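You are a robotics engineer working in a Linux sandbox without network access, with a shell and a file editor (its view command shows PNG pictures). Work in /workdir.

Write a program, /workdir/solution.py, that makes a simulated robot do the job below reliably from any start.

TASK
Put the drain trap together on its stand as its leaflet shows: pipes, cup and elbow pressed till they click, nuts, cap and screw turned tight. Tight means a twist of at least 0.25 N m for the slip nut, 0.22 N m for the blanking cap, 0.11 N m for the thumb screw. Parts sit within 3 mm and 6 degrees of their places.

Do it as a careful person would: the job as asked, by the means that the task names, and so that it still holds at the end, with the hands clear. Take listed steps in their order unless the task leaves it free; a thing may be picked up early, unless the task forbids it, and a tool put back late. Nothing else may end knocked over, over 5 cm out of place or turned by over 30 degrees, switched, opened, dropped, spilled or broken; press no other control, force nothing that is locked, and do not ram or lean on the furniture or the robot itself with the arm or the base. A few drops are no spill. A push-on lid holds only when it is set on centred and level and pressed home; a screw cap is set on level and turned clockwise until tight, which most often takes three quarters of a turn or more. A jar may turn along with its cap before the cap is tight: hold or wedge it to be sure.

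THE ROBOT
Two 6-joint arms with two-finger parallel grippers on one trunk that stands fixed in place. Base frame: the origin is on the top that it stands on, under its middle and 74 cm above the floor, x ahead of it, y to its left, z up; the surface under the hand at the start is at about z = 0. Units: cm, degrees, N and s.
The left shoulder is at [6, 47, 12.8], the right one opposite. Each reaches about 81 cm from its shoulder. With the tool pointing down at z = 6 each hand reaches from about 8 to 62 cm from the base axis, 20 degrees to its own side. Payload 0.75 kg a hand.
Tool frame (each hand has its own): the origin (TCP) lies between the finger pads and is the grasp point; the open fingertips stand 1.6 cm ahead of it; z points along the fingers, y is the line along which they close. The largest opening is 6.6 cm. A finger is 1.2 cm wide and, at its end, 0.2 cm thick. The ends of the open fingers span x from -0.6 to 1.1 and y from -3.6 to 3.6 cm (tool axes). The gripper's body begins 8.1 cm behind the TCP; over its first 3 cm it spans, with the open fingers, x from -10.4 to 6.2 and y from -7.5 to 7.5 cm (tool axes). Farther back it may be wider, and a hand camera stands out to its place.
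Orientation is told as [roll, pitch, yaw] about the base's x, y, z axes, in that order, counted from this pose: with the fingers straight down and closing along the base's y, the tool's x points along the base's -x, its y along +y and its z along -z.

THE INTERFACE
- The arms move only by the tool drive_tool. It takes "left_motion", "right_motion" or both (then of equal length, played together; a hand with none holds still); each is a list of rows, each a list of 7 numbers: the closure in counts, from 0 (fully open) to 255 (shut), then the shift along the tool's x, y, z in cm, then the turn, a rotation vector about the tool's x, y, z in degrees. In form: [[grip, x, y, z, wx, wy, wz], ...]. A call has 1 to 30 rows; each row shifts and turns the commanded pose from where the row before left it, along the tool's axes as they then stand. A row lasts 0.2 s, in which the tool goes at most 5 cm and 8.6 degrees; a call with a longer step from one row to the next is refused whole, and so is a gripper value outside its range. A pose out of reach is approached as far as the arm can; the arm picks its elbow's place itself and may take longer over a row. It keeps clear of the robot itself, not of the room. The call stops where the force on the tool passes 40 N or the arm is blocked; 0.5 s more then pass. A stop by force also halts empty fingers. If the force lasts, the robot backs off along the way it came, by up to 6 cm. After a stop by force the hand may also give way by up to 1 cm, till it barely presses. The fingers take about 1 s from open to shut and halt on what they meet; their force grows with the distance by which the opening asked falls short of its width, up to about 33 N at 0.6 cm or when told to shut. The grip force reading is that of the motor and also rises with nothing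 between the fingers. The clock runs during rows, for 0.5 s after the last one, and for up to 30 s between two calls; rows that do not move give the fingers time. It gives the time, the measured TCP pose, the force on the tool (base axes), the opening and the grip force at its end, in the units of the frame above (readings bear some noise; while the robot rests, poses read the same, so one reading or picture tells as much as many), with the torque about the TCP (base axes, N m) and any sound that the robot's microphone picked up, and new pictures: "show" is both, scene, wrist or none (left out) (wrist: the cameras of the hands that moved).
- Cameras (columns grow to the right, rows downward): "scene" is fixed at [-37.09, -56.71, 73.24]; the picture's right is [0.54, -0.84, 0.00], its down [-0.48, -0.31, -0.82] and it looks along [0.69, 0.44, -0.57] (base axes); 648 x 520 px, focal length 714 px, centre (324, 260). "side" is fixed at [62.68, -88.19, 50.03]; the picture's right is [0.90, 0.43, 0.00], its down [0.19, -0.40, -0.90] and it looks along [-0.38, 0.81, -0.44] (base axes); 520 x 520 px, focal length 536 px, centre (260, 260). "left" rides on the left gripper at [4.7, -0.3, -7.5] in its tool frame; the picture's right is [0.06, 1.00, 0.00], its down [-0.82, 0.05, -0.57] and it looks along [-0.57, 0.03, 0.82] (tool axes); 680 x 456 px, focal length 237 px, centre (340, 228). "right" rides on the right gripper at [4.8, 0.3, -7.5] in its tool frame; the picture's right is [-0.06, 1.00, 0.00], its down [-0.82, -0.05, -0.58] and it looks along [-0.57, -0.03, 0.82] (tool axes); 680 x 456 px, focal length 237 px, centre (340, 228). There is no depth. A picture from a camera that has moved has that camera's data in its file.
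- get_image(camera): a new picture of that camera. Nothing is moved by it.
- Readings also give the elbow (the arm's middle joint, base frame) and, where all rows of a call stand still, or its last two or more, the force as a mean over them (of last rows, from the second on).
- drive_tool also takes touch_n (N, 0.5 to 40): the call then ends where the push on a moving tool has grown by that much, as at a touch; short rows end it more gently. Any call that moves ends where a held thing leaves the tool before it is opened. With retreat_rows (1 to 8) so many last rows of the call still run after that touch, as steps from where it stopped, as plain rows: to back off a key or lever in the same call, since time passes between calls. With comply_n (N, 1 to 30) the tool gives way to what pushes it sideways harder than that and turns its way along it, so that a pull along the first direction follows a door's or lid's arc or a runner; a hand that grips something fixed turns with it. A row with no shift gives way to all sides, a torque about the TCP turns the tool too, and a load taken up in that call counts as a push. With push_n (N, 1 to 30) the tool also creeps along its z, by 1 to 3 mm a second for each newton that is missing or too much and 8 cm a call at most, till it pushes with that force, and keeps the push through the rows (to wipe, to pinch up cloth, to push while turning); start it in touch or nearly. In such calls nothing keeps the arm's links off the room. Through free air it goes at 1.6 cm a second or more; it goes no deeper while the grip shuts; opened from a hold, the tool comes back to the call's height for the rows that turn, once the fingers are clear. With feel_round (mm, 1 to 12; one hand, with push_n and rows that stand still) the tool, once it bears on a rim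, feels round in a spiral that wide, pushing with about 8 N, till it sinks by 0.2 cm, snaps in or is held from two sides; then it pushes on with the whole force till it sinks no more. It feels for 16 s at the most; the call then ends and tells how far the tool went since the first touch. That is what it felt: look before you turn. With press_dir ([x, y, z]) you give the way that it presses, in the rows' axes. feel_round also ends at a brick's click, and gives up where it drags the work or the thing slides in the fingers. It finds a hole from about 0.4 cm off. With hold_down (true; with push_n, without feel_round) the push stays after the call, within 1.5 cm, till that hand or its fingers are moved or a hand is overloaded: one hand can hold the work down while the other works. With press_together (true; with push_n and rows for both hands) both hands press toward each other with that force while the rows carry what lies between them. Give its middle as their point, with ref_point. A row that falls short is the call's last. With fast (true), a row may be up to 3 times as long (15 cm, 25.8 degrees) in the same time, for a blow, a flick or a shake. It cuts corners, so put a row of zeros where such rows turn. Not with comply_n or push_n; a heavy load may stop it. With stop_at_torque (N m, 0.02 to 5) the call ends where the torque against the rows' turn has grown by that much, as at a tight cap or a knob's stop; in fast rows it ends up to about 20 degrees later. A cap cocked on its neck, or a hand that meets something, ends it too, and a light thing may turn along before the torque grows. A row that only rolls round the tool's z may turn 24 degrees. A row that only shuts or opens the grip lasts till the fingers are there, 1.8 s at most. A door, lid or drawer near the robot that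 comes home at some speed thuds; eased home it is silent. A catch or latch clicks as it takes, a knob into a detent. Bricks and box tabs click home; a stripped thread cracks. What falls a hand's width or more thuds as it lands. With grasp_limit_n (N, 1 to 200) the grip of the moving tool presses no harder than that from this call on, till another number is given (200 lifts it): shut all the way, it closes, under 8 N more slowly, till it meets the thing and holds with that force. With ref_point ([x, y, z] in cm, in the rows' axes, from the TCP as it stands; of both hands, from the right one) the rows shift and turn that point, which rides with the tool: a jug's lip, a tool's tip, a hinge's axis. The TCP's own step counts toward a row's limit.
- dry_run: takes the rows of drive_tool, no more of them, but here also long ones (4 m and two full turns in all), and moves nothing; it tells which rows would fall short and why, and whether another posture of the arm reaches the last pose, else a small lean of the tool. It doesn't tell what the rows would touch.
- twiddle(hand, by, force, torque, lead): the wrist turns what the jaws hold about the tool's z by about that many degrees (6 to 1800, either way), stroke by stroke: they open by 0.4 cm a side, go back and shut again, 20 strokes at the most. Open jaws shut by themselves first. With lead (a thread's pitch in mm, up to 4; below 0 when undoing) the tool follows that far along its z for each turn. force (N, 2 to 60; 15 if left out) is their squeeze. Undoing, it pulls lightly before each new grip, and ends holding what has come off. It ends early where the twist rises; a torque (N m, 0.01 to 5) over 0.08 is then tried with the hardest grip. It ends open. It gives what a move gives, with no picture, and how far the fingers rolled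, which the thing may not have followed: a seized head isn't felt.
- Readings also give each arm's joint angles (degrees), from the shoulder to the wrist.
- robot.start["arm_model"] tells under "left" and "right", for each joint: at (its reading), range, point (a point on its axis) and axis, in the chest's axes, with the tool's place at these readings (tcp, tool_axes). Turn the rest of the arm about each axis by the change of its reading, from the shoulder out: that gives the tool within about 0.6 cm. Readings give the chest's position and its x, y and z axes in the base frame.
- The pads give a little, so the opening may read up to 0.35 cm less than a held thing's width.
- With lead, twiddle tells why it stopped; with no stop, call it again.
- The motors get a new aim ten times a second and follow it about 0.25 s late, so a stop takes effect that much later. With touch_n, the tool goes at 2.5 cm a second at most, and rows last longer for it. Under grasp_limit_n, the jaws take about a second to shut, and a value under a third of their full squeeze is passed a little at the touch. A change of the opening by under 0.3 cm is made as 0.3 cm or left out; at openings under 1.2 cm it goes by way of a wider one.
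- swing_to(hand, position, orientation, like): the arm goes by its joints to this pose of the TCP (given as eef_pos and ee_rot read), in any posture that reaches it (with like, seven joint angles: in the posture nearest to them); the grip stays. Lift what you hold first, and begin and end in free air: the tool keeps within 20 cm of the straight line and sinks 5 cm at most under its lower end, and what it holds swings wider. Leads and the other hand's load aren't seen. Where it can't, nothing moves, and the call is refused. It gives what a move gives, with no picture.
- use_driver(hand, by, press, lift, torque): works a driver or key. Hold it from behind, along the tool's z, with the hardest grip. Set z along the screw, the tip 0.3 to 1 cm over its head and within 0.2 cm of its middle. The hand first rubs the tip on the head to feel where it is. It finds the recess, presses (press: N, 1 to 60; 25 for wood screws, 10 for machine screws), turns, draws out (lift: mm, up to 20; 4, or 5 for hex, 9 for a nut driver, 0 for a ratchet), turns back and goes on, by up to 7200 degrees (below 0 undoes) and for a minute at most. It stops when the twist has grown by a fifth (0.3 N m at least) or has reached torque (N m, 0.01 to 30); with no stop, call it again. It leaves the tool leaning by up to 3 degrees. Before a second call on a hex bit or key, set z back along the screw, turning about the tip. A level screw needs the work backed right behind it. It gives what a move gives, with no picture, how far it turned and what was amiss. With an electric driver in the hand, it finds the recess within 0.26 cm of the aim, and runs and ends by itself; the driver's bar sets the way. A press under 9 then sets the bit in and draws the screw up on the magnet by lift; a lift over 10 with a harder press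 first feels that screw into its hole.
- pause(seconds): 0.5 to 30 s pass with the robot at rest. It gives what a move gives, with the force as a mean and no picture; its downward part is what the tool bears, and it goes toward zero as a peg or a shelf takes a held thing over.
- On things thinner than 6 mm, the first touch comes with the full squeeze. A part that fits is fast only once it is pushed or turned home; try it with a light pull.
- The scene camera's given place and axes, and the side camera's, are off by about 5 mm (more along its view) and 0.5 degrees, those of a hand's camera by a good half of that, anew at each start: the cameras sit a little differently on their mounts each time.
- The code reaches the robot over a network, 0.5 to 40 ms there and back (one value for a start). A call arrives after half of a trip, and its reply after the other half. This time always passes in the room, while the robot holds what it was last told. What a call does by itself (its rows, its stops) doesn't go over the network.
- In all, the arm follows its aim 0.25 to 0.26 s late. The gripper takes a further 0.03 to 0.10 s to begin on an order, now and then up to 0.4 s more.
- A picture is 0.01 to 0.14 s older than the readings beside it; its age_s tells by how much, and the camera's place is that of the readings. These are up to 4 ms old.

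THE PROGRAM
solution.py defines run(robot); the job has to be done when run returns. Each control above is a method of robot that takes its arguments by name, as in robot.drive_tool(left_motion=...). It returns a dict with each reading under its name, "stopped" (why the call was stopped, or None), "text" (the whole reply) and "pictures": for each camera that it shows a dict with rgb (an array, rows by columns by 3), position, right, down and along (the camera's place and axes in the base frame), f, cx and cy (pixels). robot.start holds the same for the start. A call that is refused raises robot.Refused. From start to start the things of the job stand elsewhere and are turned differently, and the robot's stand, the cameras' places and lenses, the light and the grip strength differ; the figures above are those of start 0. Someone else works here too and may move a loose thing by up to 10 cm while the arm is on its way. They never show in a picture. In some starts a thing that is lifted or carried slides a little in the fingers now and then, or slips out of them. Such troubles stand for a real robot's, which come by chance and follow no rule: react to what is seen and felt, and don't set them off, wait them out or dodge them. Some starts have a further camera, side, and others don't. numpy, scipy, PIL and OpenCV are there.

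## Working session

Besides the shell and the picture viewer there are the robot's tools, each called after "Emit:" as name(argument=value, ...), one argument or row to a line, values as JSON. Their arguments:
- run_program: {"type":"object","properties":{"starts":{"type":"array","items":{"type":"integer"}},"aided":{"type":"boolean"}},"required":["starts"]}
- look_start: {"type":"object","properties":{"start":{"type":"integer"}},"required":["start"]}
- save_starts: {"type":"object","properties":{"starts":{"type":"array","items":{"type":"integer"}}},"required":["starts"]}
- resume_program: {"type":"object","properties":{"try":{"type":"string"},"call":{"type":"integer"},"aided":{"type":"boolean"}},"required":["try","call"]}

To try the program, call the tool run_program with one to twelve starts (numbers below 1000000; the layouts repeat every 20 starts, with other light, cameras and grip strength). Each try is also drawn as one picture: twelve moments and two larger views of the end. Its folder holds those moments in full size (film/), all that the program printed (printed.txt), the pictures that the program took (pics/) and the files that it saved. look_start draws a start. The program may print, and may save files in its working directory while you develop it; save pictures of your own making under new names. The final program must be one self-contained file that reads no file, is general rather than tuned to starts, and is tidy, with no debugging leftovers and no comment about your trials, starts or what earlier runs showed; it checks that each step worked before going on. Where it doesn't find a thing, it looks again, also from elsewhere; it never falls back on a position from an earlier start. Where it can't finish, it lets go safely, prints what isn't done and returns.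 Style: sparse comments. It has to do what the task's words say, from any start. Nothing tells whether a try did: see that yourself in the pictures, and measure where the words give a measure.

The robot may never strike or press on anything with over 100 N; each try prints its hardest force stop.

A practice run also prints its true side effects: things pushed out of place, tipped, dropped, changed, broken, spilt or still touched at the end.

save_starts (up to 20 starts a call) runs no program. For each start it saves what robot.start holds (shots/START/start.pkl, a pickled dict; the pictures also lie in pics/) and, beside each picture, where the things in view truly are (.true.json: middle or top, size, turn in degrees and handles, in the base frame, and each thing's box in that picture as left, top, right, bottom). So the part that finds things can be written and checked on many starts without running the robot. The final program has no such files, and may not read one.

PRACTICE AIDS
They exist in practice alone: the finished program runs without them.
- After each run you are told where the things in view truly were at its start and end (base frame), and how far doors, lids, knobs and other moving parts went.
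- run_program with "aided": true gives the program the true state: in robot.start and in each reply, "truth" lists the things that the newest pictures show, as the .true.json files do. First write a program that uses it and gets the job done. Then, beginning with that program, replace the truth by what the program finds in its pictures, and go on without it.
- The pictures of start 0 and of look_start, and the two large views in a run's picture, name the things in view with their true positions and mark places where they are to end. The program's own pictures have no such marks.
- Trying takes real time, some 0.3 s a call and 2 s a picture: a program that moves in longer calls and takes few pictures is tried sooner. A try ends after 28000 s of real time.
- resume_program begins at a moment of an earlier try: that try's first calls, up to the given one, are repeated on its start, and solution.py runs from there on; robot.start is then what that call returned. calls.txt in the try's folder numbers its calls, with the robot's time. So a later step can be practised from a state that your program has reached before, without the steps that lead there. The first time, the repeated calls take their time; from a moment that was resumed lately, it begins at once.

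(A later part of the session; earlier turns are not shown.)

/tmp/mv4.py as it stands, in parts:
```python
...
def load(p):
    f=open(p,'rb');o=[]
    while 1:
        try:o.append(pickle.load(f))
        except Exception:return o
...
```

Emit:
run_program(
  starts=[112,113,114,115,116,117,118,119,120,121,125,145],
  aided=false,
)

```text
start 112: the program ran to its end; ended at 2277 s after 1446 calls; force stops 0; side effects: none; picture: runs/049_start112/film.png
truly, at the start (base frame, cm): pipe seal middle [28.8, 22.5, 2.1], turned -90.0 degrees; pipe seal middle [28.8, -33.5, 2.1], turned -90.0 degrees; branch washer middle [28.8, -25.5, 2.0], turned -90.0 degrees; waste gasket middle [28.8, 14.5, 2.0], turned -90.0 degrees; waste flange middle [36.0, 11.1, 1.7], turned 88.0 degrees; strainer dome middle [53.2, -11.9, 1.9], turned -11.0 degrees; long pipe middle [42.8, 11.0, 2.4], turned -168.0 degrees; short pipe middle [41.0, -6.1, 2.4], turned 155.0 degrees; slip nut middle [38.7, 25.5, 1.9], turned -73.0 degrees; slip nut middle [39.5, -37.3, 1.9], turned 93.0 degrees; outlet elbow middle [32.0, -42.9, 1.7], turned 160.0 degrees; blanking cap middle [41.4, 0.0, 1.9], turned -47.0 degrees; waste cup middle [48.0, 21.0, 3.0], turned -114.0 degrees; thumb screw middle [52.6, 8.8, 0.9], turned -24.0 degrees; trap stand middle [32.3, -5.5, 5.9], turned -90.0 degrees; trap parts board middle [37.3, -5.5, 1.1], turned -90.0 degrees
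truly, at the end (base frame, cm): pipe seal middle [31.9, -4.8, 11.2], turned -29.0 degrees; pipe seal middle [31.9, -13.3, 11.2], turned 133.0 degrees; branch washer middle [31.9, 2.7, 9.6], turned 67.0 degrees; waste gasket middle [31.8, -4.7, 20.1], turned -140.0 degrees; waste flange middle [31.9, -4.7, 19.8], turned 118.0 degrees; strainer dome middle [31.9, -4.8, 21.2], turned 1.0 degrees; long pipe middle [31.9, -4.8, 13.0], turned -1.0 degrees; short pipe middle [31.9, -13.3, 12.0], turned -45.0 degrees; slip nut middle [31.9, -4.8, 10.9], turned -21.0 degrees; slip nut middle [31.9, -13.3, 10.9], turned 40.0 degrees; outlet elbow middle [31.9, -14.0, 16.2], turned -90.0 degrees; blanking cap middle [31.9, 2.7, 9.4], turned -117.0 degrees; waste cup middle [31.9, -4.8, 18.0], turned -26.0 degrees; thumb screw middle [31.9, -4.8, 20.3], turned 50.0 degrees; yellow t-shirt middle [36.9, -60.7, 3.7], its own corners (two of the hem, then the upper outer ends) [[37.3, -68.6, 0.6], [36.5, -61.4, 0.6], [46.7, -55.8, 0.6], [29.2, -66.2, 0.6]], the middle of its top edge [39.2, -52.3, 1.0], 21% lying open; washing basket middle [37.8, -61.0, 4.0], turned 0.0 degrees
Trouble: the outlet elbow has slipped out of the fingers.
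Trouble: the fingers missed the outlet elbow.
Trouble: the outlet elbow is not to be seen.
Trouble: the outlet elbow does not find its way in.
Trouble: the outlet elbow does not find its way in.
Trouble: the outlet elbow has slid in the fingers.
Trouble: the outlet elbow does not lie as it did.
The trap is put together.

start 113: the program ran to its end; ended at 7945 s after 3429 calls; force stops 0; side effects: none; picture: runs/049_start113/film.png
truly, at the start (base frame, cm): pipe seal middle [28.8, 22.5, 2.1], turned -90.0 degrees; pipe seal middle [28.8, -33.5, 2.1], turned -90.0 degrees; branch washer middle [28.8, -25.5, 2.0], turned -90.0 degrees; waste gasket middle [28.8, 14.5, 2.0], turned -90.0 degrees; waste flange middle [50.9, 2.2, 1.4], turned 166.0 degrees; strainer dome middle [44.3, -3.2, 2.8], turned -92.0 degrees; long pipe middle [41.3, 3.1, 2.4], turned 152.0 degrees; short pipe middle [42.5, -9.4, 2.4], turned 139.0 degrees; slip nut middle [48.8, 17.4, 1.9], turned -2.0 degrees; slip nut middle [33.5, -41.0, 1.6], turned -30.0 degrees; outlet elbow middle [47.1, -36.2, 2.6], turned 8.0 degrees; blanking cap middle [51.4, -18.5, 1.5], turned 98.0 degrees; waste cup middle [36.8, 34.4, 2.1], turned 139.0 degrees; thumb screw middle [36.5, -24.2, 1.8], turned -171.0 degrees; trap stand middle [32.3, -5.5, 5.9], turned -90.0 degrees; trap parts board middle [37.3, -5.5, 1.1], turned -90.0 degrees
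truly, at the end (base frame, cm): pipe seal middle [28.8, 22.5, 2.1], turned -90.0 degrees; pipe seal middle [28.8, -33.5, 2.1], turned -90.0 degrees; branch washer middle [32.2, 2.8, 9.7], turned 59.0 degrees; waste gasket middle [28.8, 14.5, 2.0], turned -90.0 degrees; waste flange middle [50.9, 2.2, 1.4], turned 166.0 degrees; strainer dome middle [44.3, -3.2, 2.8], turned -92.0 degrees; long pipe middle [32.3, -4.5, 13.0], turned -90.0 degrees; short pipe middle [42.5, -9.4, 2.4], turned 139.0 degrees; slip nut middle [48.8, 17.4, 1.9], turned -2.0 degrees; slip nut middle [33.5, -41.0, 1.6], turned -30.0 degrees; outlet elbow middle [47.1, -36.2, 2.6], turned 8.0 degrees; blanking cap middle [51.4, -18.5, 1.5], turned 98.0 degrees; waste cup middle [36.5, 31.2, 2.1], turned -179.0 degrees; thumb screw middle [36.5, -24.2, 1.8], turned -171.0 degrees; yellow t-shirt middle [36.9, -60.7, 3.7], its own corners (two of the hem, then the upper outer ends) [[37.3, -68.6, 0.6], [36.5, -61.4, 0.6], [46.7, -55.8, 0.6], [29.2, -66.2, 0.6]], the middle of its top edge [39.2, -52.3, 1.0], 21% lying open; washing basket middle [37.8, -61.0, 4.0], turned 0.0 degrees
Trouble: the short pipe does not lie as it did.
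Trouble: no grip reaches the short pipe.
Trouble: no grip reaches the short pipe.
Trouble: no grip reaches the short pipe.
Trouble: the short pipe does not lie as it did.
Trouble: the fingers missed the short pipe.
Trouble: the short pipe does not lie as it did.
Trouble: the short pipe does not lie as it did.
Trouble: the short pipe does not lie as it did.
Trouble: the fingers missed the short pipe.
Trouble: the short pipe does not lie as it did.
Trouble: the short pipe does not lie as it did.
Trouble: the right arm falls short of its aim.
Trouble: the short pipe does not lie as it did.
Trouble: the fingers missed the short pipe.
Trouble: the short pipe does not lie as it did.
Trouble: the short pipe does not lie as it did.
Stopped: the short pipe does not lie as it did. Not done: short pipe, blanking cap, pipe seal, pipe seal, slip nut, slip nut, waste cup, outlet elbow, waste gasket, waste flange, thumb screw, strainer dome.

start 114: the program ran to its end; ended at 2067 s after 1313 calls; force stops 1, the hardest at 40 N; side effects: none; picture: runs/049_start114/film.png
truly, at the start (base frame, cm): pipe seal middle [28.8, 22.5, 2.1], turned -90.0 degrees; pipe seal middle [28.8, -33.5, 2.1], turned -90.0 degrees; branch washer middle [28.8, -25.5, 2.0], turned -90.0 degrees; waste gasket middle [28.8, 14.5, 2.0], turned -90.0 degrees; waste flange middle [44.5, 5.2, 1.7], turned 5.0 degrees; strainer dome middle [52.7, -4.5, 1.9], turned -175.0 degrees; long pipe middle [53.1, 6.8, 2.1], turned 0.0 degrees; short pipe middle [43.7, -27.3, 2.4], turned 90.0 degrees; slip nut middle [35.1, 29.3, 1.7], turned 168.0 degrees; slip nut middle [39.8, -43.9, 1.0], turned 78.0 degrees; outlet elbow middle [51.1, -35.5, 2.3], turned 128.0 degrees; blanking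 cap middle [41.2, -8.9, 1.9], turned 30.0 degrees; waste cup middle [38.4, 37.8, 2.1], turned 75.0 degrees; thumb screw middle [50.3, -14.4, 1.8], turned 111.0 degrees; trap stand middle [32.3, -5.5, 5.9], turned -90.0 degrees; trap parts board middle [37.3, -5.5, 1.1], turned -90.0 degrees
truly, at the end (base frame, cm): pipe seal middle [32.6, -4.4, 11.2], turned -3.0 degrees; pipe seal middle [32.6, -12.9, 11.2], turned 173.0 degrees; branch washer middle [32.5, 3.1, 9.6], turned 59.0 degrees; waste gasket middle [32.5, -4.4, 20.1], turned 108.0 degrees; waste flange middle [32.6, -4.4, 19.8], turned 117.0 degrees; strainer dome middle [32.6, -4.3, 21.2], turned 122.0 degrees; long pipe middle [32.6, -4.4, 13.0], turned -60.0 degrees; short pipe middle [32.7, -12.9, 12.0], turned 88.0 degrees; slip nut middle [32.6, -4.4, 10.9], turned -33.0 degrees; slip nut middle [32.7, -12.9, 10.9], turned -30.0 degrees; outlet elbow middle [32.7, -13.6, 16.2], turned -89.0 degrees; blanking cap middle [32.5, 3.1, 9.4], turned -38.0 degrees; waste cup middle [32.6, -4.4, 18.0], turned -150.0 degrees; yellow t-shirt middle [36.9, -60.7, 3.7], its own corners (two of the hem, then the upper outer ends) [[37.3, -68.6, 0.6], [36.5, -61.4, 0.6], [46.7, -55.8, 0.6], [29.2, -66.2, 0.6]], the middle of its top edge [39.2, -52.3, 1.0], 21% lying open; washing basket middle [37.8, -61.0, 4.0], turned 0.0 degrees; trap stand middle [32.6, -5.4, 5.9], turned -89.0 degrees
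Trouble: the thumb screw does not find its way in.
The trap is put together.

start 115: the program ran to its end; ended at 2243 s after 1425 calls; force stops 0; side effects: none; picture: runs/049_start115/film.png
truly, at the start (base frame, cm): pipe seal middle [28.8, 22.5, 2.1], turned -90.0 degrees; pipe seal middle [28.8, -33.5, 2.1], turned -90.0 degrees; branch washer middle [28.8, -25.5, 2.0], turned -90.0 degrees; waste gasket middle [28.8, 14.5, 2.0], turned -90.0 degrees; waste flange middle [45.8, 3.6, 1.7], turned 67.0 degrees; strainer dome middle [53.6, 11.1, 1.5], turned 93.0 degrees; long pipe middle [46.0, -13.3, 2.4], turned 154.0 degrees; short pipe middle [52.8, -18.8, 1.6], turned -11.0 degrees; slip nut middle [32.8, 35.0, 1.0], turned -80.0 degrees; slip nut middle [46.1, -30.6, 1.9], turned 77.0 degrees; outlet elbow middle [42.3, -40.5, 2.3], turned -82.0 degrees; blanking cap middle [49.0, -5.5, 1.9], turned -81.0 degrees; waste cup middle [40.8, 16.9, 3.0], turned 162.0 degrees; thumb screw middle [50.3, -25.2, 1.8], turned 14.0 degrees; trap stand middle [32.3, -5.5, 5.9], turned -90.0 degrees; trap parts board middle [37.3, -5.5, 1.1], turned -90.0 degrees
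truly, at the end (base frame, cm): pipe seal middle [32.3, -4.4, 11.2], turned -1.0 degrees; pipe seal middle [32.4, -13.0, 11.2], turned 131.0 degrees; branch washer middle [32.3, 3.0, 9.6], turned 60.0 degrees; waste gasket middle [32.4, -4.4, 20.1], turned -112.0 degrees; waste flange middle [32.4, -4.4, 19.8], turned -155.0 degrees; strainer dome middle [32.4, -4.5, 21.2], turned 146.0 degrees; long pipe middle [32.4, -4.4, 13.0], turned -66.0 degrees; short pipe middle [32.4, -12.9, 12.0], turned 131.0 degrees; slip nut middle [32.4, -4.4, 10.9], turned 18.0 degrees; slip nut middle [32.4, -12.9, 10.9], turned 4.0 degrees; outlet elbow middle [32.4, -13.6, 16.2], turned -90.0 degrees; blanking cap middle [32.3, 3.1, 9.4], turned -15.0 degrees; waste cup middle [32.4, -4.4, 18.0], turned 85.0 degrees; yellow t-shirt middle [36.9, -60.7, 3.7], its own corners (two of the hem, then the upper outer ends) [[37.3, -68.6, 0.6], [36.5, -61.4, 0.6], [46.7, -55.8, 0.6], [29.2, -66.2, 0.6]], the middle of its top edge [39.2, -52.3, 1.0], 21% lying open; washing basket middle [37.8, -61.0, 4.0], turned 0.0 degrees; trap stand middle [32.4, -5.4, 5.9], turned -89.0 degrees
Trouble: no grip brings the long pipe to its place.
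Trouble: the waste cup does not lie as it did.
Trouble: the thumb screw does not lie as it did.
Trouble: the thumb screw has slipped out of the fingers.
The trap is put together.

start 116: the program ran to its end; ended at 1988 s after 1197 calls; force stops 0; side effects: none; picture: runs/049_start116/film.png
truly, at the start (base frame, cm): pipe seal middle [28.8, 22.5, 2.1], turned -90.0 degrees; pipe seal middle [28.8, -33.5, 2.1], turned -90.0 degrees; branch washer middle [28.8, -25.5, 2.0], turned -90.0 degrees; waste gasket middle [28.8, 14.5, 2.0], turned -90.0 degrees; waste flange middle [52.0, 2.4, 1.2], turned -24.0 degrees; strainer dome middle [52.2, -8.7, 1.9], turned -15.0 degrees; long pipe middle [39.2, 12.8, 2.4], turned 178.0 degrees; short pipe middle [44.8, 3.4, 2.4], turned -157.0 degrees; slip nut middle [42.1, 30.3, 1.5], turned 93.0 degrees; slip nut middle [33.7, -40.2, 1.7], turned 1.0 degrees; outlet elbow middle [45.2, -35.2, 2.6], turned 85.0 degrees; blanking cap middle [48.0, -22.8, 1.9], turned -105.0 degrees; waste cup middle [32.2, 36.0, 2.1], turned -12.0 degrees; thumb screw middle [42.2, -16.3, 1.8], turned -169.0 degrees; trap stand middle [32.3, -5.5, 5.9], turned -90.0 degrees; trap parts board middle [37.3, -5.5, 1.1], turned -90.0 degrees
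truly, at the end (base frame, cm): pipe seal middle [32.4, -4.3, 11.2], turned -22.0 degrees; pipe seal middle [32.3, -12.9, 11.2], turned 155.0 degrees; branch washer middle [32.5, 3.2, 9.6], turned 74.0 degrees; waste gasket middle [32.4, -4.3, 20.1], turned 53.0 degrees; waste flange middle [32.4, -4.4, 19.8], turned 103.0 degrees; strainer dome middle [32.4, -4.3, 21.2], turned 60.0 degrees; long pipe middle [32.4, -4.4, 13.0], turned -31.0 degrees; short pipe middle [32.3, -12.9, 12.0], turned -105.0 degrees; slip nut middle [32.4, -4.4, 10.9], turned -65.0 degrees; slip nut middle [32.3, -12.9, 10.9], turned 8.0 degrees; outlet elbow middle [32.3, -13.6, 16.2], turned -90.0 degrees; blanking cap middle [32.5, 3.1, 9.4], turned -24.0 degrees; waste cup middle [32.4, -4.4, 18.0], turned -59.0 degrees; thumb screw middle [32.4, -4.4, 20.2], turned -92.0 degrees; yellow t-shirt middle [36.9, -60.7, 3.7], its own corners (two of the hem, then the upper outer ends) [[37.3, -68.6, 0.6], [36.5, -61.4, 0.6], [46.7, -55.8, 0.6], [29.2, -66.2, 0.6]], the middle of its top edge [39.2, -52.3, 1.0], 21% lying open; washing basket middle [37.8, -61.0, 4.0], turned 0.0 degrees
Trouble: the fingers missed the waste gasket.
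Trouble: the waste gasket has slipped out of the fingers.
The trap is put together.

start 117: the program ran to its end; ended at 2053 s after 1314 calls; force stops 1, the hardest at 40 N; side effects: none; picture: runs/049_start117/film.png
truly, at the start (base frame, cm): pipe seal middle [28.8, 22.5, 2.1], turned -90.0 degrees; pipe seal middle [28.8, -33.5, 2.1], turned -90.0 degrees; branch washer middle [28.8, -25.5, 2.0], turned -90.0 degrees; waste gasket middle [28.8, 14.5, 2.0], turned -90.0 degrees; waste flange middle [46.7, 10.5, 1.7], turned 112.0 degrees; strainer dome middle [47.8, -7.2, 2.8], turned -112.0 degrees; long pipe middle [53.3, -8.4, 2.2], turned 17.0 degrees; short pipe middle [42.6, 0.1, 2.4], turned 177.0 degrees; slip nut middle [32.7, 29.8, 1.6], turned -64.0 degrees; slip nut middle [37.3, -33.5, 1.9], turned -90.0 degrees; outlet elbow middle [40.7, -42.1, 1.7], turned 158.0 degrees; blanking cap middle [43.5, -26.3, 1.9], turned -14.0 degrees; waste cup middle [42.1, 22.2, 3.0], turned -113.0 degrees; thumb screw middle [55.6, -32.2, 0.9], turned 137.0 degrees; trap stand middle [32.3, -5.5, 5.9], turned -90.0 degrees; trap parts board middle [37.3, -5.5, 1.1], turned -90.0 degrees
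truly, at the end (base frame, cm): pipe seal middle [31.9, -4.8, 11.2], turned 0.0 degrees; pipe seal middle [32.0, -13.3, 11.2], turned -180.0 degrees; branch washer middle [31.9, 2.7, 9.6], turned 59.0 degrees; waste gasket middle [31.8, -4.8, 20.1], turned -147.0 degrees; waste flange middle [31.9, -4.8, 19.8], turned -64.0 degrees; strainer dome middle [31.9, -4.9, 21.2], turned -96.0 degrees; long pipe middle [31.9, -4.8, 13.0], turned 133.0 degrees; short pipe middle [31.9, -13.3, 12.0], turned 60.0 degrees; slip nut middle [31.9, -4.8, 10.9], turned 168.0 degrees; slip nut middle [31.9, -13.3, 10.9], turned 113.0 degrees; outlet elbow middle [31.9, -14.0, 16.2], turned -90.0 degrees; blanking cap middle [32.0, 2.7, 9.4], turned -53.0 degrees; waste cup middle [31.9, -4.8, 18.0], turned -57.0 degrees; thumb screw middle [31.9, -4.8, 20.3], turned 51.0 degrees; yellow t-shirt middle [36.9, -60.7, 3.7], its own corners (two of the hem, then the upper outer ends) [[37.3, -68.6, 0.6], [36.5, -61.4, 0.6], [46.7, -55.8, 0.6], [29.2, -66.2, 0.6]], the middle of its top edge [39.2, -52.3, 1.0], 21% lying open; washing basket middle [37.8, -61.0, 4.0], turned 0.0 degrees
Trouble: the short pipe does not lie as it did.
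The trap is put together.

start 118: the program ran to its end; ended at 3085 s after 1956 calls; force stops 0; side effects: none; picture: runs/049_start118/film.png
truly, at the start (base frame, cm): pipe seal middle [28.8, 32.5, 2.1], turned -90.0 degrees; pipe seal middle [28.8, -23.5, 2.1], turned -90.0 degrees; branch washer middle [28.8, -15.5, 2.0], turned -90.0 degrees; waste gasket middle [28.8, 24.5, 2.0], turned -90.0 degrees; waste flange middle [43.6, 2.5, 1.7], turned 154.0 degrees; strainer dome middle [41.5, -5.1, 2.8], turned 123.0 degrees; long pipe middle [53.9, 12.5, 1.6], turned 30.0 degrees; short pipe middle [55.7, 0.9, 1.5], turned 1.0 degrees; slip nut middle [37.3, 32.5, 1.9], turned -90.0 degrees; slip nut middle [39.4, -31.7, 1.5], turned 160.0 degrees; outlet elbow middle [48.2, -26.6, 2.6], turned -136.0 degrees; blanking cap middle [40.6, -11.8, 1.9], turned 123.0 degrees; waste cup middle [49.9, 26.5, 3.0], turned -164.0 degrees; thumb screw middle [54.2, -5.3, 0.9], turned -127.0 degrees; trap stand middle [32.3, 4.5, 5.9], turned -90.0 degrees; trap parts board middle [37.3, 4.5, 1.1], turned -90.0 degrees
truly, at the end (base frame, cm): pipe seal middle [32.1, 5.6, 11.2], turned 26.0 degrees; branch washer middle [32.1, 13.0, 9.6], turned 179.0 degrees; waste gasket middle [32.0, 5.5, 20.1], turned 76.0 degrees; waste flange middle [32.1, 5.5, 19.8], turned 106.0 degrees; strainer dome middle [32.1, 5.6, 21.2], turned -178.0 degrees; long pipe middle [32.0, 5.5, 13.0], turned 26.0 degrees; short pipe middle [32.0, -3.0, 12.0], turned 165.0 degrees; slip nut middle [32.0, 5.5, 10.9], turned 38.0 degrees; slip nut middle [32.0, -3.0, 10.9], turned 5.0 degrees; outlet elbow middle [32.0, -3.7, 16.2], turned -91.0 degrees; blanking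 cap middle [32.1, 13.0, 9.4], turned -66.0 degrees; waste cup middle [32.0, 5.5, 18.0], turned 164.0 degrees; yellow t-shirt middle [36.9, -50.7, 3.7], its own corners (two of the hem, then the upper outer ends) [[37.3, -58.6, 0.6], [36.5, -51.4, 0.6], [46.7, -45.8, 0.6], [29.2, -56.2, 0.6]], the middle of its top edge [39.2, -42.3, 1.0], 21% lying open; washing basket middle [37.8, -51.0, 4.0], turned 0.0 degrees; trap leaflet middle [66.7, 46.2, 13.3], turned -90.0 degrees; tap leaflet middle [66.9, -40.2, 13.3], turned -90.0 degrees
Trouble: the outlet elbow has slipped out of the fingers.
Trouble: the outlet elbow does not lie as it did.
Trouble: the outlet elbow does not lie as it did.
Trouble: the outlet elbow does not lie as it did.
Trouble: the outlet elbow does not lie as it did.
Trouble: the outlet elbow does not lie as it did.
Trouble: the outlet elbow does not lie as it did.
The trap is put together.

start 119: the program ran to its end; ended at 2407 s after 1573 calls; force stops 2, the hardest at 40 N; side effects: none; picture: runs/049_start119/film.png
truly, at the start (base frame, cm): pipe seal middle [28.8, 32.5, 2.1], turned -90.0 degrees; pipe seal middle [28.8, -23.5, 2.1], turned -90.0 degrees; branch washer middle [28.8, -15.5, 2.0], turned -90.0 degrees; waste gasket middle [28.8, 24.5, 2.0], turned -90.0 degrees; waste flange middle [47.5, 19.2, 1.7], turned 179.0 degrees; strainer dome middle [41.8, -4.5, 2.8], turned -113.0 degrees; long pipe middle [54.5, 8.4, 1.5], turned 18.0 degrees; short pipe middle [53.4, -17.7, 1.5], turned 134.0 degrees; slip nut middle [48.4, 36.8, 1.9], turned -116.0 degrees; slip nut middle [33.1, -30.5, 1.7], turned 16.0 degrees; outlet elbow middle [44.7, -28.3, 2.6], turned -166.0 degrees; blanking cap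 middle [42.4, -11.1, 1.9], turned -14.0 degrees; waste cup middle [49.0, 28.6, 3.0], turned -118.0 degrees; thumb screw middle [54.5, -10.9, 0.9], turned -31.0 degrees; trap stand middle [32.3, 4.5, 5.9], turned -90.0 degrees; trap parts board middle [37.3, 4.5, 1.1], turned -90.0 degrees
truly, at the end (base frame, cm): pipe seal middle [32.0, 5.7, 11.2], turned 20.0 degrees; pipe seal middle [31.9, -2.7, 11.2], turned 149.0 degrees; branch washer middle [32.0, 13.2, 9.6], turned 16.0 degrees; waste gasket middle [31.9, 5.7, 20.1], turned 74.0 degrees; waste flange middle [32.0, 5.7, 19.8], turned 56.0 degrees; strainer dome middle [32.0, 5.8, 21.2], turned -24.0 degrees; long pipe middle [32.0, 5.7, 13.0], turned 87.0 degrees; short pipe middle [32.0, -2.8, 12.0], turned 120.0 degrees; slip nut middle [32.0, 5.7, 10.9], turned 67.0 degrees; slip nut middle [32.0, -2.8, 10.9], turned -6.0 degrees; outlet elbow middle [32.0, -3.5, 16.2], turned -90.0 degrees; blanking cap middle [32.0, 13.2, 9.4], turned -154.0 degrees; waste cup middle [32.0, 5.7, 18.0], turned -16.0 degrees; thumb screw middle [32.0, 5.7, 20.3], turned -110.0 degrees; yellow t-shirt middle [36.9, -50.7, 3.7], its own corners (two of the hem, then the upper outer ends) [[37.3, -58.6, 0.6], [36.5, -51.4, 0.6], [46.7, -45.8, 0.6], [29.2, -56.2, 0.6]], the middle of its top edge [39.2, -42.3, 1.0], 21% lying open; washing basket middle [37.8, -51.0, 4.0], turned 0.0 degrees
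Trouble: the right arm was stopped on its way: stopped in row 7 (right hand): the force on the tool passed its limit at 40 N (the readings are from after the stop) (hand on the other arm); the commanded pose is now the measured one.
Trouble: the thumb screw has slipped out of the fingers.
Trouble: no grip reaches the thumb screw.
Trouble: no grip reaches the thumb screw.
Trouble: no grip reaches the thumb screw.
Trouble: no grip reaches the thumb screw.
Trouble: no grip reaches the thumb screw.
Trouble: no grip reaches the thumb screw.
Trouble: no grip reaches the thumb screw.
Trouble: no grip reaches the thumb screw.
Trouble: no grip reaches the thumb screw.
Trouble: no grip reaches the thumb screw.
Trouble: the thumb screw has slipped out of the fingers.
The trap is put together.

start 120: the program ran to its end; ended at 1939 s after 1199 calls; force stops 0; side effects: none; picture: runs/049_start120/film.png
truly, at the start (base frame, cm): pipe seal middle [23.8, 22.5, 2.1], turned -90.0 degrees; pipe seal middle [23.8, -33.5, 2.1], turned -90.0 degrees; branch washer middle [23.8, -25.5, 2.0], turned -90.0 degrees; waste gasket middle [23.8, 14.5, 2.0], turned -90.0 degrees; waste flange middle [32.3, 14.5, 1.7], turned -90.0 degrees; strainer dome middle [48.9, -24.4, 1.4], turned -94.0 degrees; long pipe middle [35.7, -2.5, 2.5], turned -34.0 degrees; short pipe middle [41.0, -20.2, 2.4], turned 111.0 degrees; slip nut middle [26.9, 29.8, 1.6], turned -83.0 degrees; slip nut middle [37.7, -43.5, 1.0], turned 171.0 degrees; outlet elbow middle [36.3, -31.3, 2.6], turned 111.0 degrees; blanking cap middle [47.3, 0.3, 1.0], turned 134.0 degrees; waste cup middle [51.1, 24.2, 3.2], turned -47.0 degrees; thumb screw middle [41.5, 5.9, 1.8], turned 86.0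 degrees; trap stand middle [27.3, -5.5, 5.9], turned -90.0 degrees; trap parts board middle [32.3, -5.5, 1.1], turned -90.0 degrees
truly, at the end (base frame, cm): pipe seal middle [26.8, -4.6, 11.2], turned -13.0 degrees; branch washer middle [26.8, 2.8, 9.6], turned -91.0 degrees; waste gasket middle [26.8, -4.7, 20.1], turned 2.0 degrees; waste flange middle [26.8, -4.7, 19.8], turned 45.0 degrees; strainer dome middle [26.7, -4.7, 21.2], turned -163.0 degrees; long pipe middle [26.9, -4.7, 13.0], turned -102.0 degrees; short pipe middle [26.9, -13.2, 12.0], turned 159.0 degrees; slip nut middle [26.9, -4.7, 10.9], turned 90.0 degrees; slip nut middle [26.9, -13.2, 10.9], turned -30.0 degrees; outlet elbow middle [26.9, -13.9, 16.2], turned -90.0 degrees; blanking cap middle [26.9, 2.8, 9.4], turned 5.0 degrees; waste cup middle [26.9, -4.7, 18.0], turned 106.0 degrees; yellow t-shirt middle [31.9, -60.7, 3.7], its own corners (two of the hem, then the upper outer ends) [[32.3, -68.6, 0.6], [31.5, -61.4, 0.6], [41.7, -55.8, 0.6], [24.2, -66.2, 0.6]], the middle of its top edge [34.2, -52.3, 1.0], 21% lying open; washing basket middle [32.8, -61.0, 4.0], turned 0.0 degrees; trap leaflet middle [62.6, 37.0, 13.3], turned -90.0 degrees; tap leaflet middle [61.7, -50.2, 13.3], turned -90.0 degrees
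Trouble: the hand is held off the strainer dome.
The trap is put together.

start 121: the program ran to its end; ended at 1941 s after 1256 calls; force stops 0; side effects: none; picture: runs/049_start121/film.png
truly, at the start (base frame, cm): pipe seal middle [28.8, 22.5, 2.1], turned -90.0 degrees; pipe seal middle [28.8, -33.5, 2.1], turned -90.0 degrees; branch washer middle [28.8, -25.5, 2.0], turned -90.0 degrees; waste gasket middle [28.8, 14.5, 2.0], turned -90.0 degrees; waste flange middle [44.6, 0.2, 1.7], turned -168.0 degrees; strainer dome middle [37.2, -20.4, 2.8], turned 83.0 degrees; long pipe middle [53.8, 8.9, 1.5], turned -94.0 degrees; short pipe middle [52.5, -15.2, 1.9], turned 0.0 degrees; slip nut middle [39.5, 26.4, 1.9], turned 143.0 degrees; slip nut middle [49.0, -31.9, 1.9], turned 40.0 degrees; outlet elbow middle [44.7, -41.1, 2.1], turned -172.0 degrees; blanking cap middle [49.6, -21.6, 1.9], turned 12.0 degrees; waste cup middle [53.4, 26.8, 2.4], turned -110.0 degrees; thumb screw middle [36.2, 9.3, 1.8], turned 137.0 degrees; trap stand middle [32.3, -5.5, 5.9], turned -90.0 degrees; trap parts board middle [37.3, -5.5, 1.1], turned -90.0 degrees
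truly, at the end (base frame, cm): pipe seal middle [31.9, -4.3, 11.2], turned -12.0 degrees; pipe seal middle [32.0, -12.7, 11.2], turned 111.0 degrees; branch washer middle [31.8, 3.1, 9.6], turned 60.0 degrees; waste gasket middle [32.0, -4.3, 20.1], turned -123.0 degrees; waste flange middle [32.0, -4.3, 19.8], turned -115.0 degrees; strainer dome middle [32.0, -4.4, 21.2], turned -53.0 degrees; long pipe middle [31.9, -4.3, 13.0], turned 18.0 degrees; short pipe middle [32.1, -12.8, 12.0], turned -126.0 degrees; slip nut middle [31.9, -4.3, 10.9], turned -138.0 degrees; slip nut middle [32.1, -12.8, 10.9], turned -42.0 degrees; outlet elbow middle [32.1, -13.5, 16.2], turned -88.0 degrees; blanking cap middle [31.8, 3.2, 9.4], turned 5.0 degrees; waste cup middle [31.9, -4.3, 18.0], turned 114.0 degrees; yellow t-shirt middle [36.9, -60.7, 3.7], its own corners (two of the hem, then the upper outer ends) [[37.3, -68.6, 0.6], [36.5, -61.4, 0.6], [46.7, -55.8, 0.6], [29.2, -66.2, 0.6]], the middle of its top edge [39.2, -52.3, 1.0], 21% lying open; washing basket middle [37.8, -61.0, 4.0], turned 0.0 degrees; trap stand middle [31.9, -5.3, 5.9], turned -89.0 degrees
Trouble: the outlet elbow has slipped out of the fingers.
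Trouble: the hand is held off the outlet elbow.
Trouble: the fingers missed the waste gasket.
The trap is put together.

start 125: the program ran to its end; ended at 5633 s after 2993 calls; force stops 0; side effects: none; picture: runs/049_start125/film.png
truly, at the start (base frame, cm): pipe seal middle [28.8, 27.5, 2.1], turned -90.0 degrees; pipe seal middle [28.8, -28.5, 2.1], turned -90.0 degrees; branch washer middle [28.8, -20.5, 2.0], turned -90.0 degrees; waste gasket middle [28.8, 19.5, 2.0], turned -90.0 degrees; waste flange middle [51.1, -4.9, 1.4], turned 178.0 degrees; strainer dome middle [53.8, -17.0, 1.9], turned 14.0 degrees; long pipe middle [35.4, 18.8, 2.4], turned 165.0 degrees; short pipe middle [44.6, -14.3, 2.4], turned -101.0 degrees; slip nut middle [42.7, 29.9, 1.9], turned 100.0 degrees; slip nut middle [37.3, -28.5, 1.9], turned -90.0 degrees; outlet elbow middle [48.9, -34.4, 2.5], turned -114.0 degrees; blanking cap middle [47.8, -20.7, 1.9], turned 140.0 degrees; waste cup middle [53.5, 31.8, 2.3], turned -179.0 degrees; thumb screw middle [53.9, 3.4, 0.9], turned 166.0 degrees; yellow t-shirt middle [36.9, -55.7, 3.7], its own corners (two of the hem, then the upper outer ends) [[37.3, -63.6, 0.6], [36.5, -56.4, 0.6], [46.7, -50.8, 0.6], [29.2, -61.2, 0.6]], the middle of its top edge [39.2, -47.3, 1.0], 21% lying open; washing basket middle [37.8, -56.0, 4.0], turned 0.0 degrees
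truly, at the end (base frame, cm): pipe seal middle [32.2, 0.7, 15.5], turned 92.0 degrees; pipe seal middle [32.4, 0.6, 16.3], turned 86.0 degrees; branch washer middle [32.1, 8.1, 9.6], turned 60.0 degrees; waste gasket middle [28.8, 19.5, 2.0], turned -90.0 degrees; waste flange middle [51.1, -4.9, 1.4], turned 178.0 degrees; strainer dome middle [53.8, -17.0, 1.9], turned 14.0 degrees; long pipe middle [32.2, 0.6, 13.0], turned -29.0 degrees; short pipe middle [32.2, -7.9, 12.0], turned 120.0 degrees; slip nut middle [42.7, 29.9, 1.9], turned 100.0 degrees; slip nut middle [37.3, -28.5, 1.9], turned -90.0 degrees; outlet elbow middle [48.9, -34.4, 2.5], turned -114.0 degrees; blanking cap middle [32.2, 8.1, 9.4], turned -142.0 degrees; waste cup middle [53.5, 31.8, 2.3], turned -179.0 degrees; thumb screw middle [53.9, 3.4, 0.9], turned 166.0 degrees; yellow t-shirt middle [36.9, -55.7, 3.7], its own corners (two of the hem, then the upper outer ends) [[37.3, -63.6, 0.6], [36.5, -56.4, 0.6], [46.7, -50.8, 0.6], [29.2, -61.2, 0.6]], the middle of its top edge [39.2, -47.3, 1.0], 21% lying open; washing basket middle [37.8, -56.0, 4.0], turned 0.0 degrees
Trouble: the long pipe does not lie as it did.
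Trouble: the long pipe has slipped out of the fingers.
Trouble: the pipe seal has slipped out of the fingers.
Trouble: the pipe seal is not to be found.
Trouble: the pipe seal is not to be found.
Trouble: the pipe seal is not to be found.
Trouble: the pipe seal is not to be found.
Trouble: the pipe seal is not to be found.
Trouble: the pipe seal is not to be found.
Trouble: the pipe seal is not to be found.
Trouble: the pipe seal is not to be found.
Trouble: the pipe seal is not to be found.
Trouble: the pipe seal is not to be found.
Trouble: the pipe seal is not to be found.
Trouble: the pipe seal is not to be found.
Trouble: the pipe seal is not to be found.
Trouble: the pipe seal is not to be found.
Trouble: the pipe seal is not to be found.
Trouble: the pipe seal is not to be found.
Trouble: the pipe seal is not to be found.
Stopped: the pipe seal is not to be found. Not done: pipe seal, slip nut, slip nut, waste cup, outlet elbow, waste gasket, waste flange, thumb screw, strainer dome.

start 145: the program ran to its end; ended at 1895 s after 1164 calls; force stops 0; side effects: none; picture: runs/049_start145/film.png
truly, at the start (base frame, cm): pipe seal middle [28.8, 27.5, 2.1], turned -90.0 degrees; pipe seal middle [28.8, -28.5, 2.1], turned -90.0 degrees; branch washer middle [28.8, -20.5, 2.0], turned -90.0 degrees; waste gasket middle [28.8, 19.5, 2.0], turned -90.0 degrees; waste flange middle [51.1, -4.9, 1.4], turned 178.0 degrees; strainer dome middle [53.8, -17.0, 1.9], turned 14.0 degrees; long pipe middle [35.4, 18.8, 2.4], turned 165.0 degrees; short pipe middle [44.6, -14.3, 2.4], turned -101.0 degrees; slip nut middle [42.7, 29.9, 1.9], turned 100.0 degrees; slip nut middle [37.3, -28.5, 1.9], turned -90.0 degrees; outlet elbow middle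 [49.0, -34.4, 2.5], turned -114.0 degrees; blanking cap middle [47.8, -20.7, 1.9], turned 140.0 degrees; waste cup middle [53.5, 31.8, 2.3], turned -179.0 degrees; thumb screw middle [53.9, 3.4, 0.9], turned 166.0 degrees; trap stand middle [32.3, -0.5, 5.9], turned -90.0 degrees; trap parts board middle [37.3, -0.5, 1.1], turned -90.0 degrees
truly, at the end (base frame, cm): pipe seal middle [32.6, 0.2, 11.2], turned 84.0 degrees; branch washer middle [32.8, 7.7, 9.6], turned 43.0 degrees; waste gasket middle [32.6, 0.2, 20.1], turned -20.0 degrees; waste flange middle [32.5, 0.2, 19.8], turned 45.0 degrees; strainer dome middle [32.5, 0.2, 21.2], turned 29.0 degrees; long pipe middle [32.5, 0.2, 13.0], turned -66.0 degrees; short pipe middle [32.2, -8.4, 12.0], turned 148.0 degrees; slip nut middle [32.5, 0.2, 10.9], turned -116.0 degrees; slip nut middle [32.2, -8.3, 10.9], turned 51.0 degrees; outlet elbow middle [32.2, -9.1, 16.2], turned -92.0 degrees; blanking cap middle [32.8, 7.7, 9.4], turned 127.0 degrees; waste cup middle [32.5, 0.2, 18.0], turned -50.0 degrees; thumb screw middle [32.5, 0.2, 20.3], turned 91.0 degrees; yellow t-shirt middle [36.9, -55.7, 3.7], its own corners (two of the hem, then the upper outer ends) [[37.3, -63.6, 0.6], [36.5, -56.4, 0.6], [46.7, -50.8, 0.6], [29.2, -61.2, 0.6]], the middle of its top edge [39.2, -47.3, 1.0], 21% lying open; washing basket middle [37.8, -56.0, 4.0], turned 0.0 degrees; tap leaflet middle [66.7, -45.2, 13.3], turned -90.0 degrees
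Trouble: the branch washer does not go in.
Trouble: the branch washer does not go in.
Trouble: the branch washer does not go in.
Trouble: the waste cup does not lie as it did.
The trap is put together.
```

```bash
cd /workdir; cmp solution.py dev/final_v11.py && echo same; cmp solution.py runs/049_start145/solution.py && echo same_as_run; ls runs/049_start113/film runs/049_start125/film; ls runs/049_start113/pics | wc -l; cat runs/049_start119/printed.txt | head -3
```

```text
same
same_as_run
runs/049_start113/film:
00_0s.png
01_128s.png
02_334s.png
03_815s.png
04_1253s.png
05_1924s.png
06_2929s.png
07_3611s.png
08_4443s.png
09_5465s.png
10_6716s.png
11_7945s.png

runs/049_start125/film:
00_0s.png
01_87s.png
02_272s.png
03_547s.png
04_940s.png
05_1434s.png
06_1966s.png
07_2976s.png
08_3473s.png
09_4055s.png
10_4988s.png
11_5633s.png
2988
Trouble: the right arm was stopped on its way: stopped in row 7 (right hand): the force on the tool passed its limit at 40 N (the readings are from after the stop) (hand on the other arm); the commanded pose is now the measured one.
Trouble: the thumb screw has slipped out of the fingers.
Trouble: no grip reaches the thumb screw.
```

View /workdir/runs/049_start113/film.png

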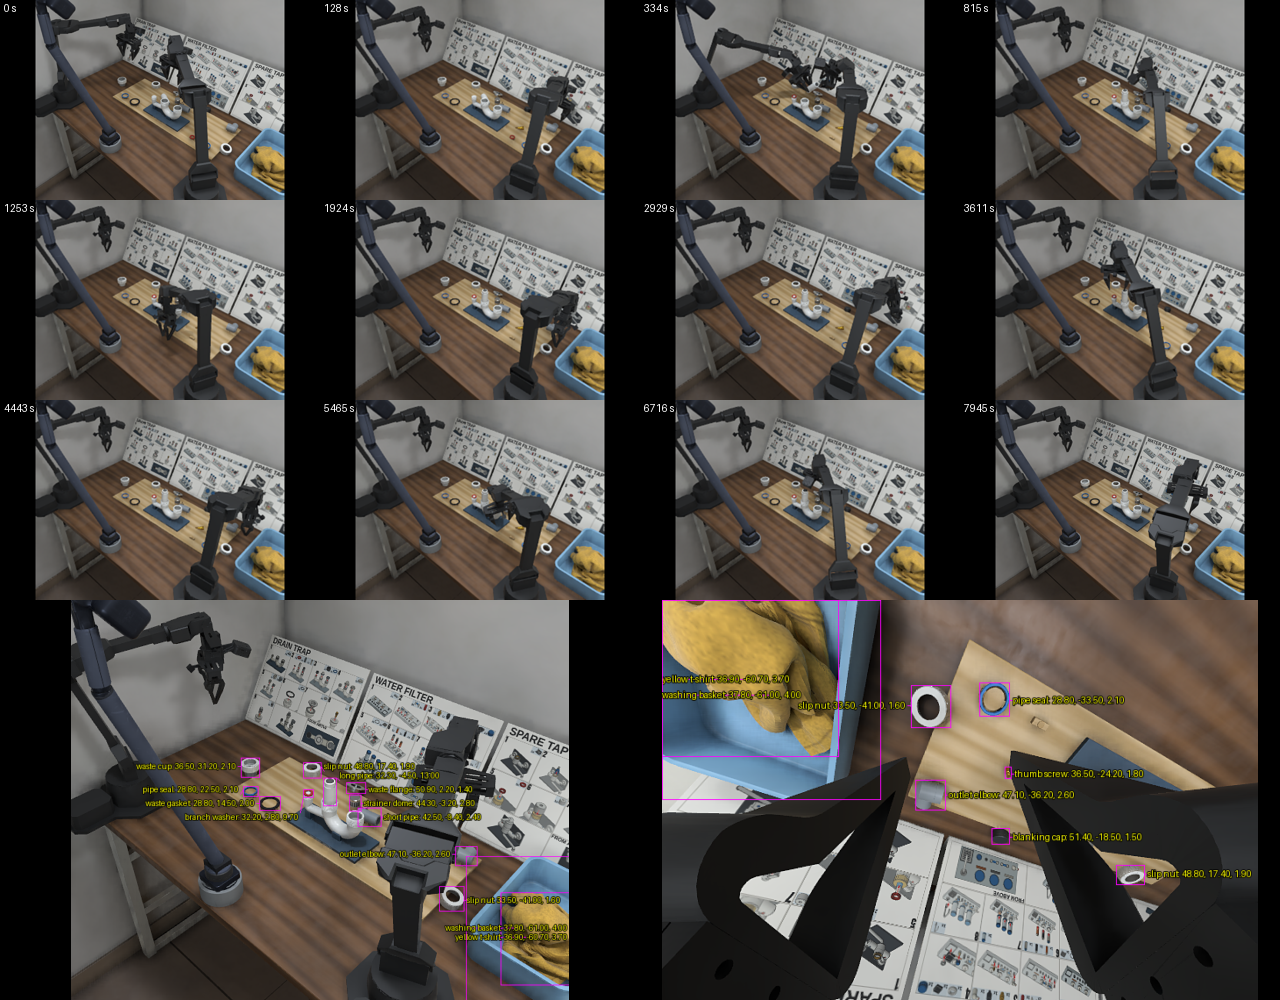

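View /workdir/runs/049_start125/film.png

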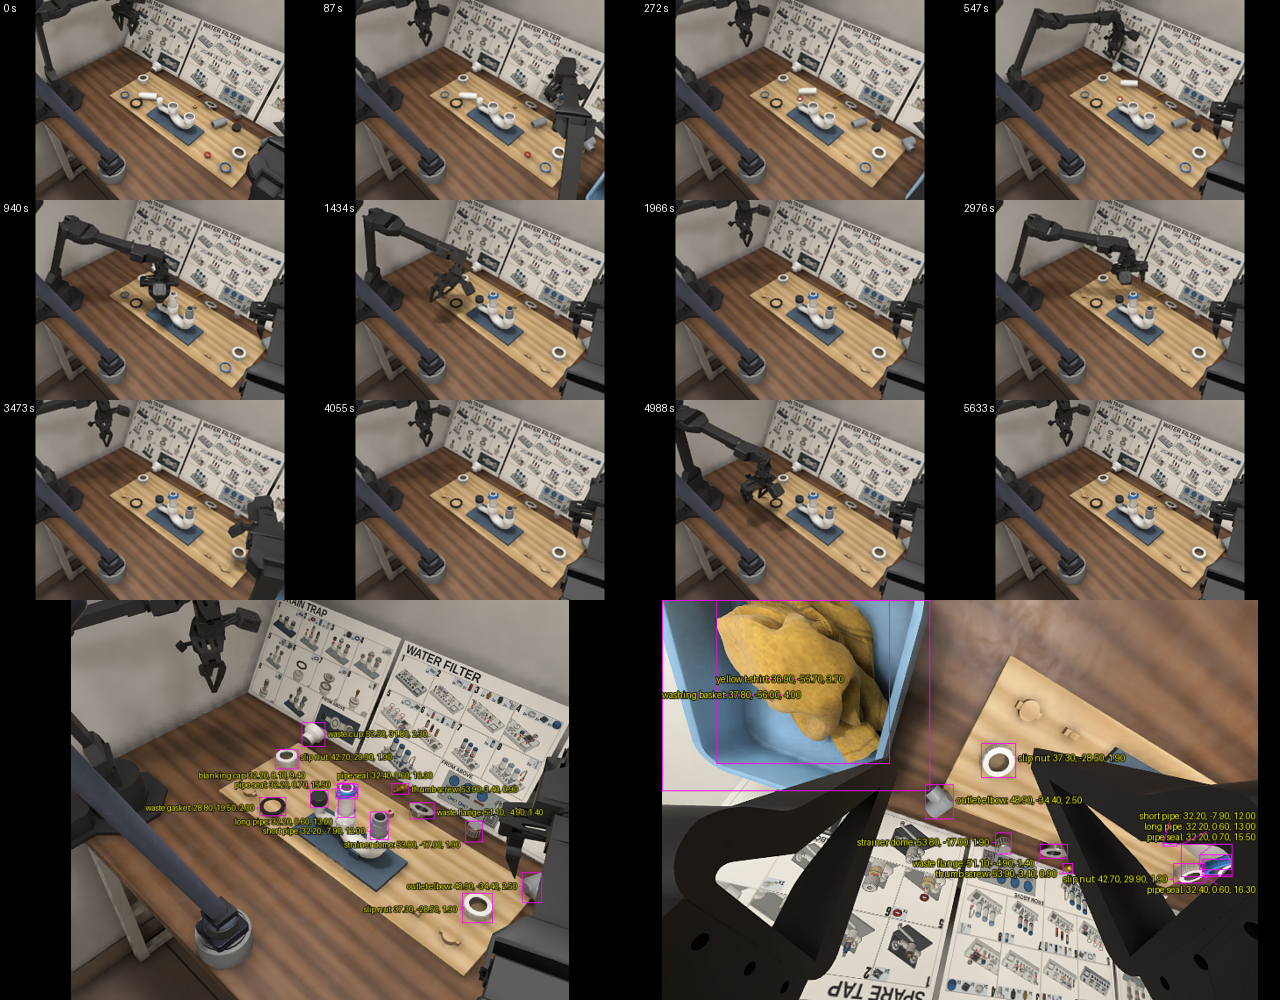

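```bash
cd /workdir; python3 - <<'E'
import re,glob,os
from PIL import Image, ImageDraw
calls=[l.split() for l in open('runs/049_start113/calls.txt')]
pics=sorted(glob.glob('runs/049_start113/pics/*_right.png'),key=lambda p:int(os.path.basename(p).split('_')[0]))
import json
rows=[]
for p in pics:
    j=json.load(open(p[:-4]+'.json'))
    pos=j.get('position')
    if pos and pos[2]<13.5: rows.append((p,pos))
print(len(pics),len(rows))
for p,pos in rows[:60]: print(os.path.basename(p),[round(v,1) for v in pos])
sel=[r[0] for r in rows][2:][:12]
M=Image.new('RGB',(4*400,3*268))
for i,p in enumerate(sel):
    im=Image.open(p).convert('RGB').resize((400,268));ImageDraw.Draw(im).text((4,4),os.path.basename(p),fill=(255,0,0));M.paste(im,(i%4*400,i//4*268))
M.save('/tmp/m113.png')
M=Image.new('RGB',(5*320,2*257))
for i,s in enumerate((112,114,115,116,117,118,119,120,121,145)):
    im=Image.open('runs/049_start%d/film.png'%s).convert('RGB').crop((70,600,570,1000)).resize((320,257));ImageDraw.Draw(im).text((4,4),str(s),fill=(255,0,0));M.paste(im,(i%5*320,i//5*257))
M.save('/tmp/ends.png')
E
```

```text
1044 11
144_right.png [29.5, -20.4, 12.2]
415_right.png [22.2, -26.3, 12.4]
654_right.png [14.4, -20.6, 13.3]
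1191_right.png [22.3, -25.1, 11.3]
1616_right.png [23.9, -28.3, 12.6]
1618_right.png [21.3, -28.0, 11.1]
1623_right.png [23.2, -24.4, 12.1]
1630_right.png [17.9, -12.8, 13.0]
2083_right.png [16.4, -25.9, 11.4]
2643_right.png [20.6, -69.3, 10.5]
3382_right.png [21.3, -21.6, 11.9]
```

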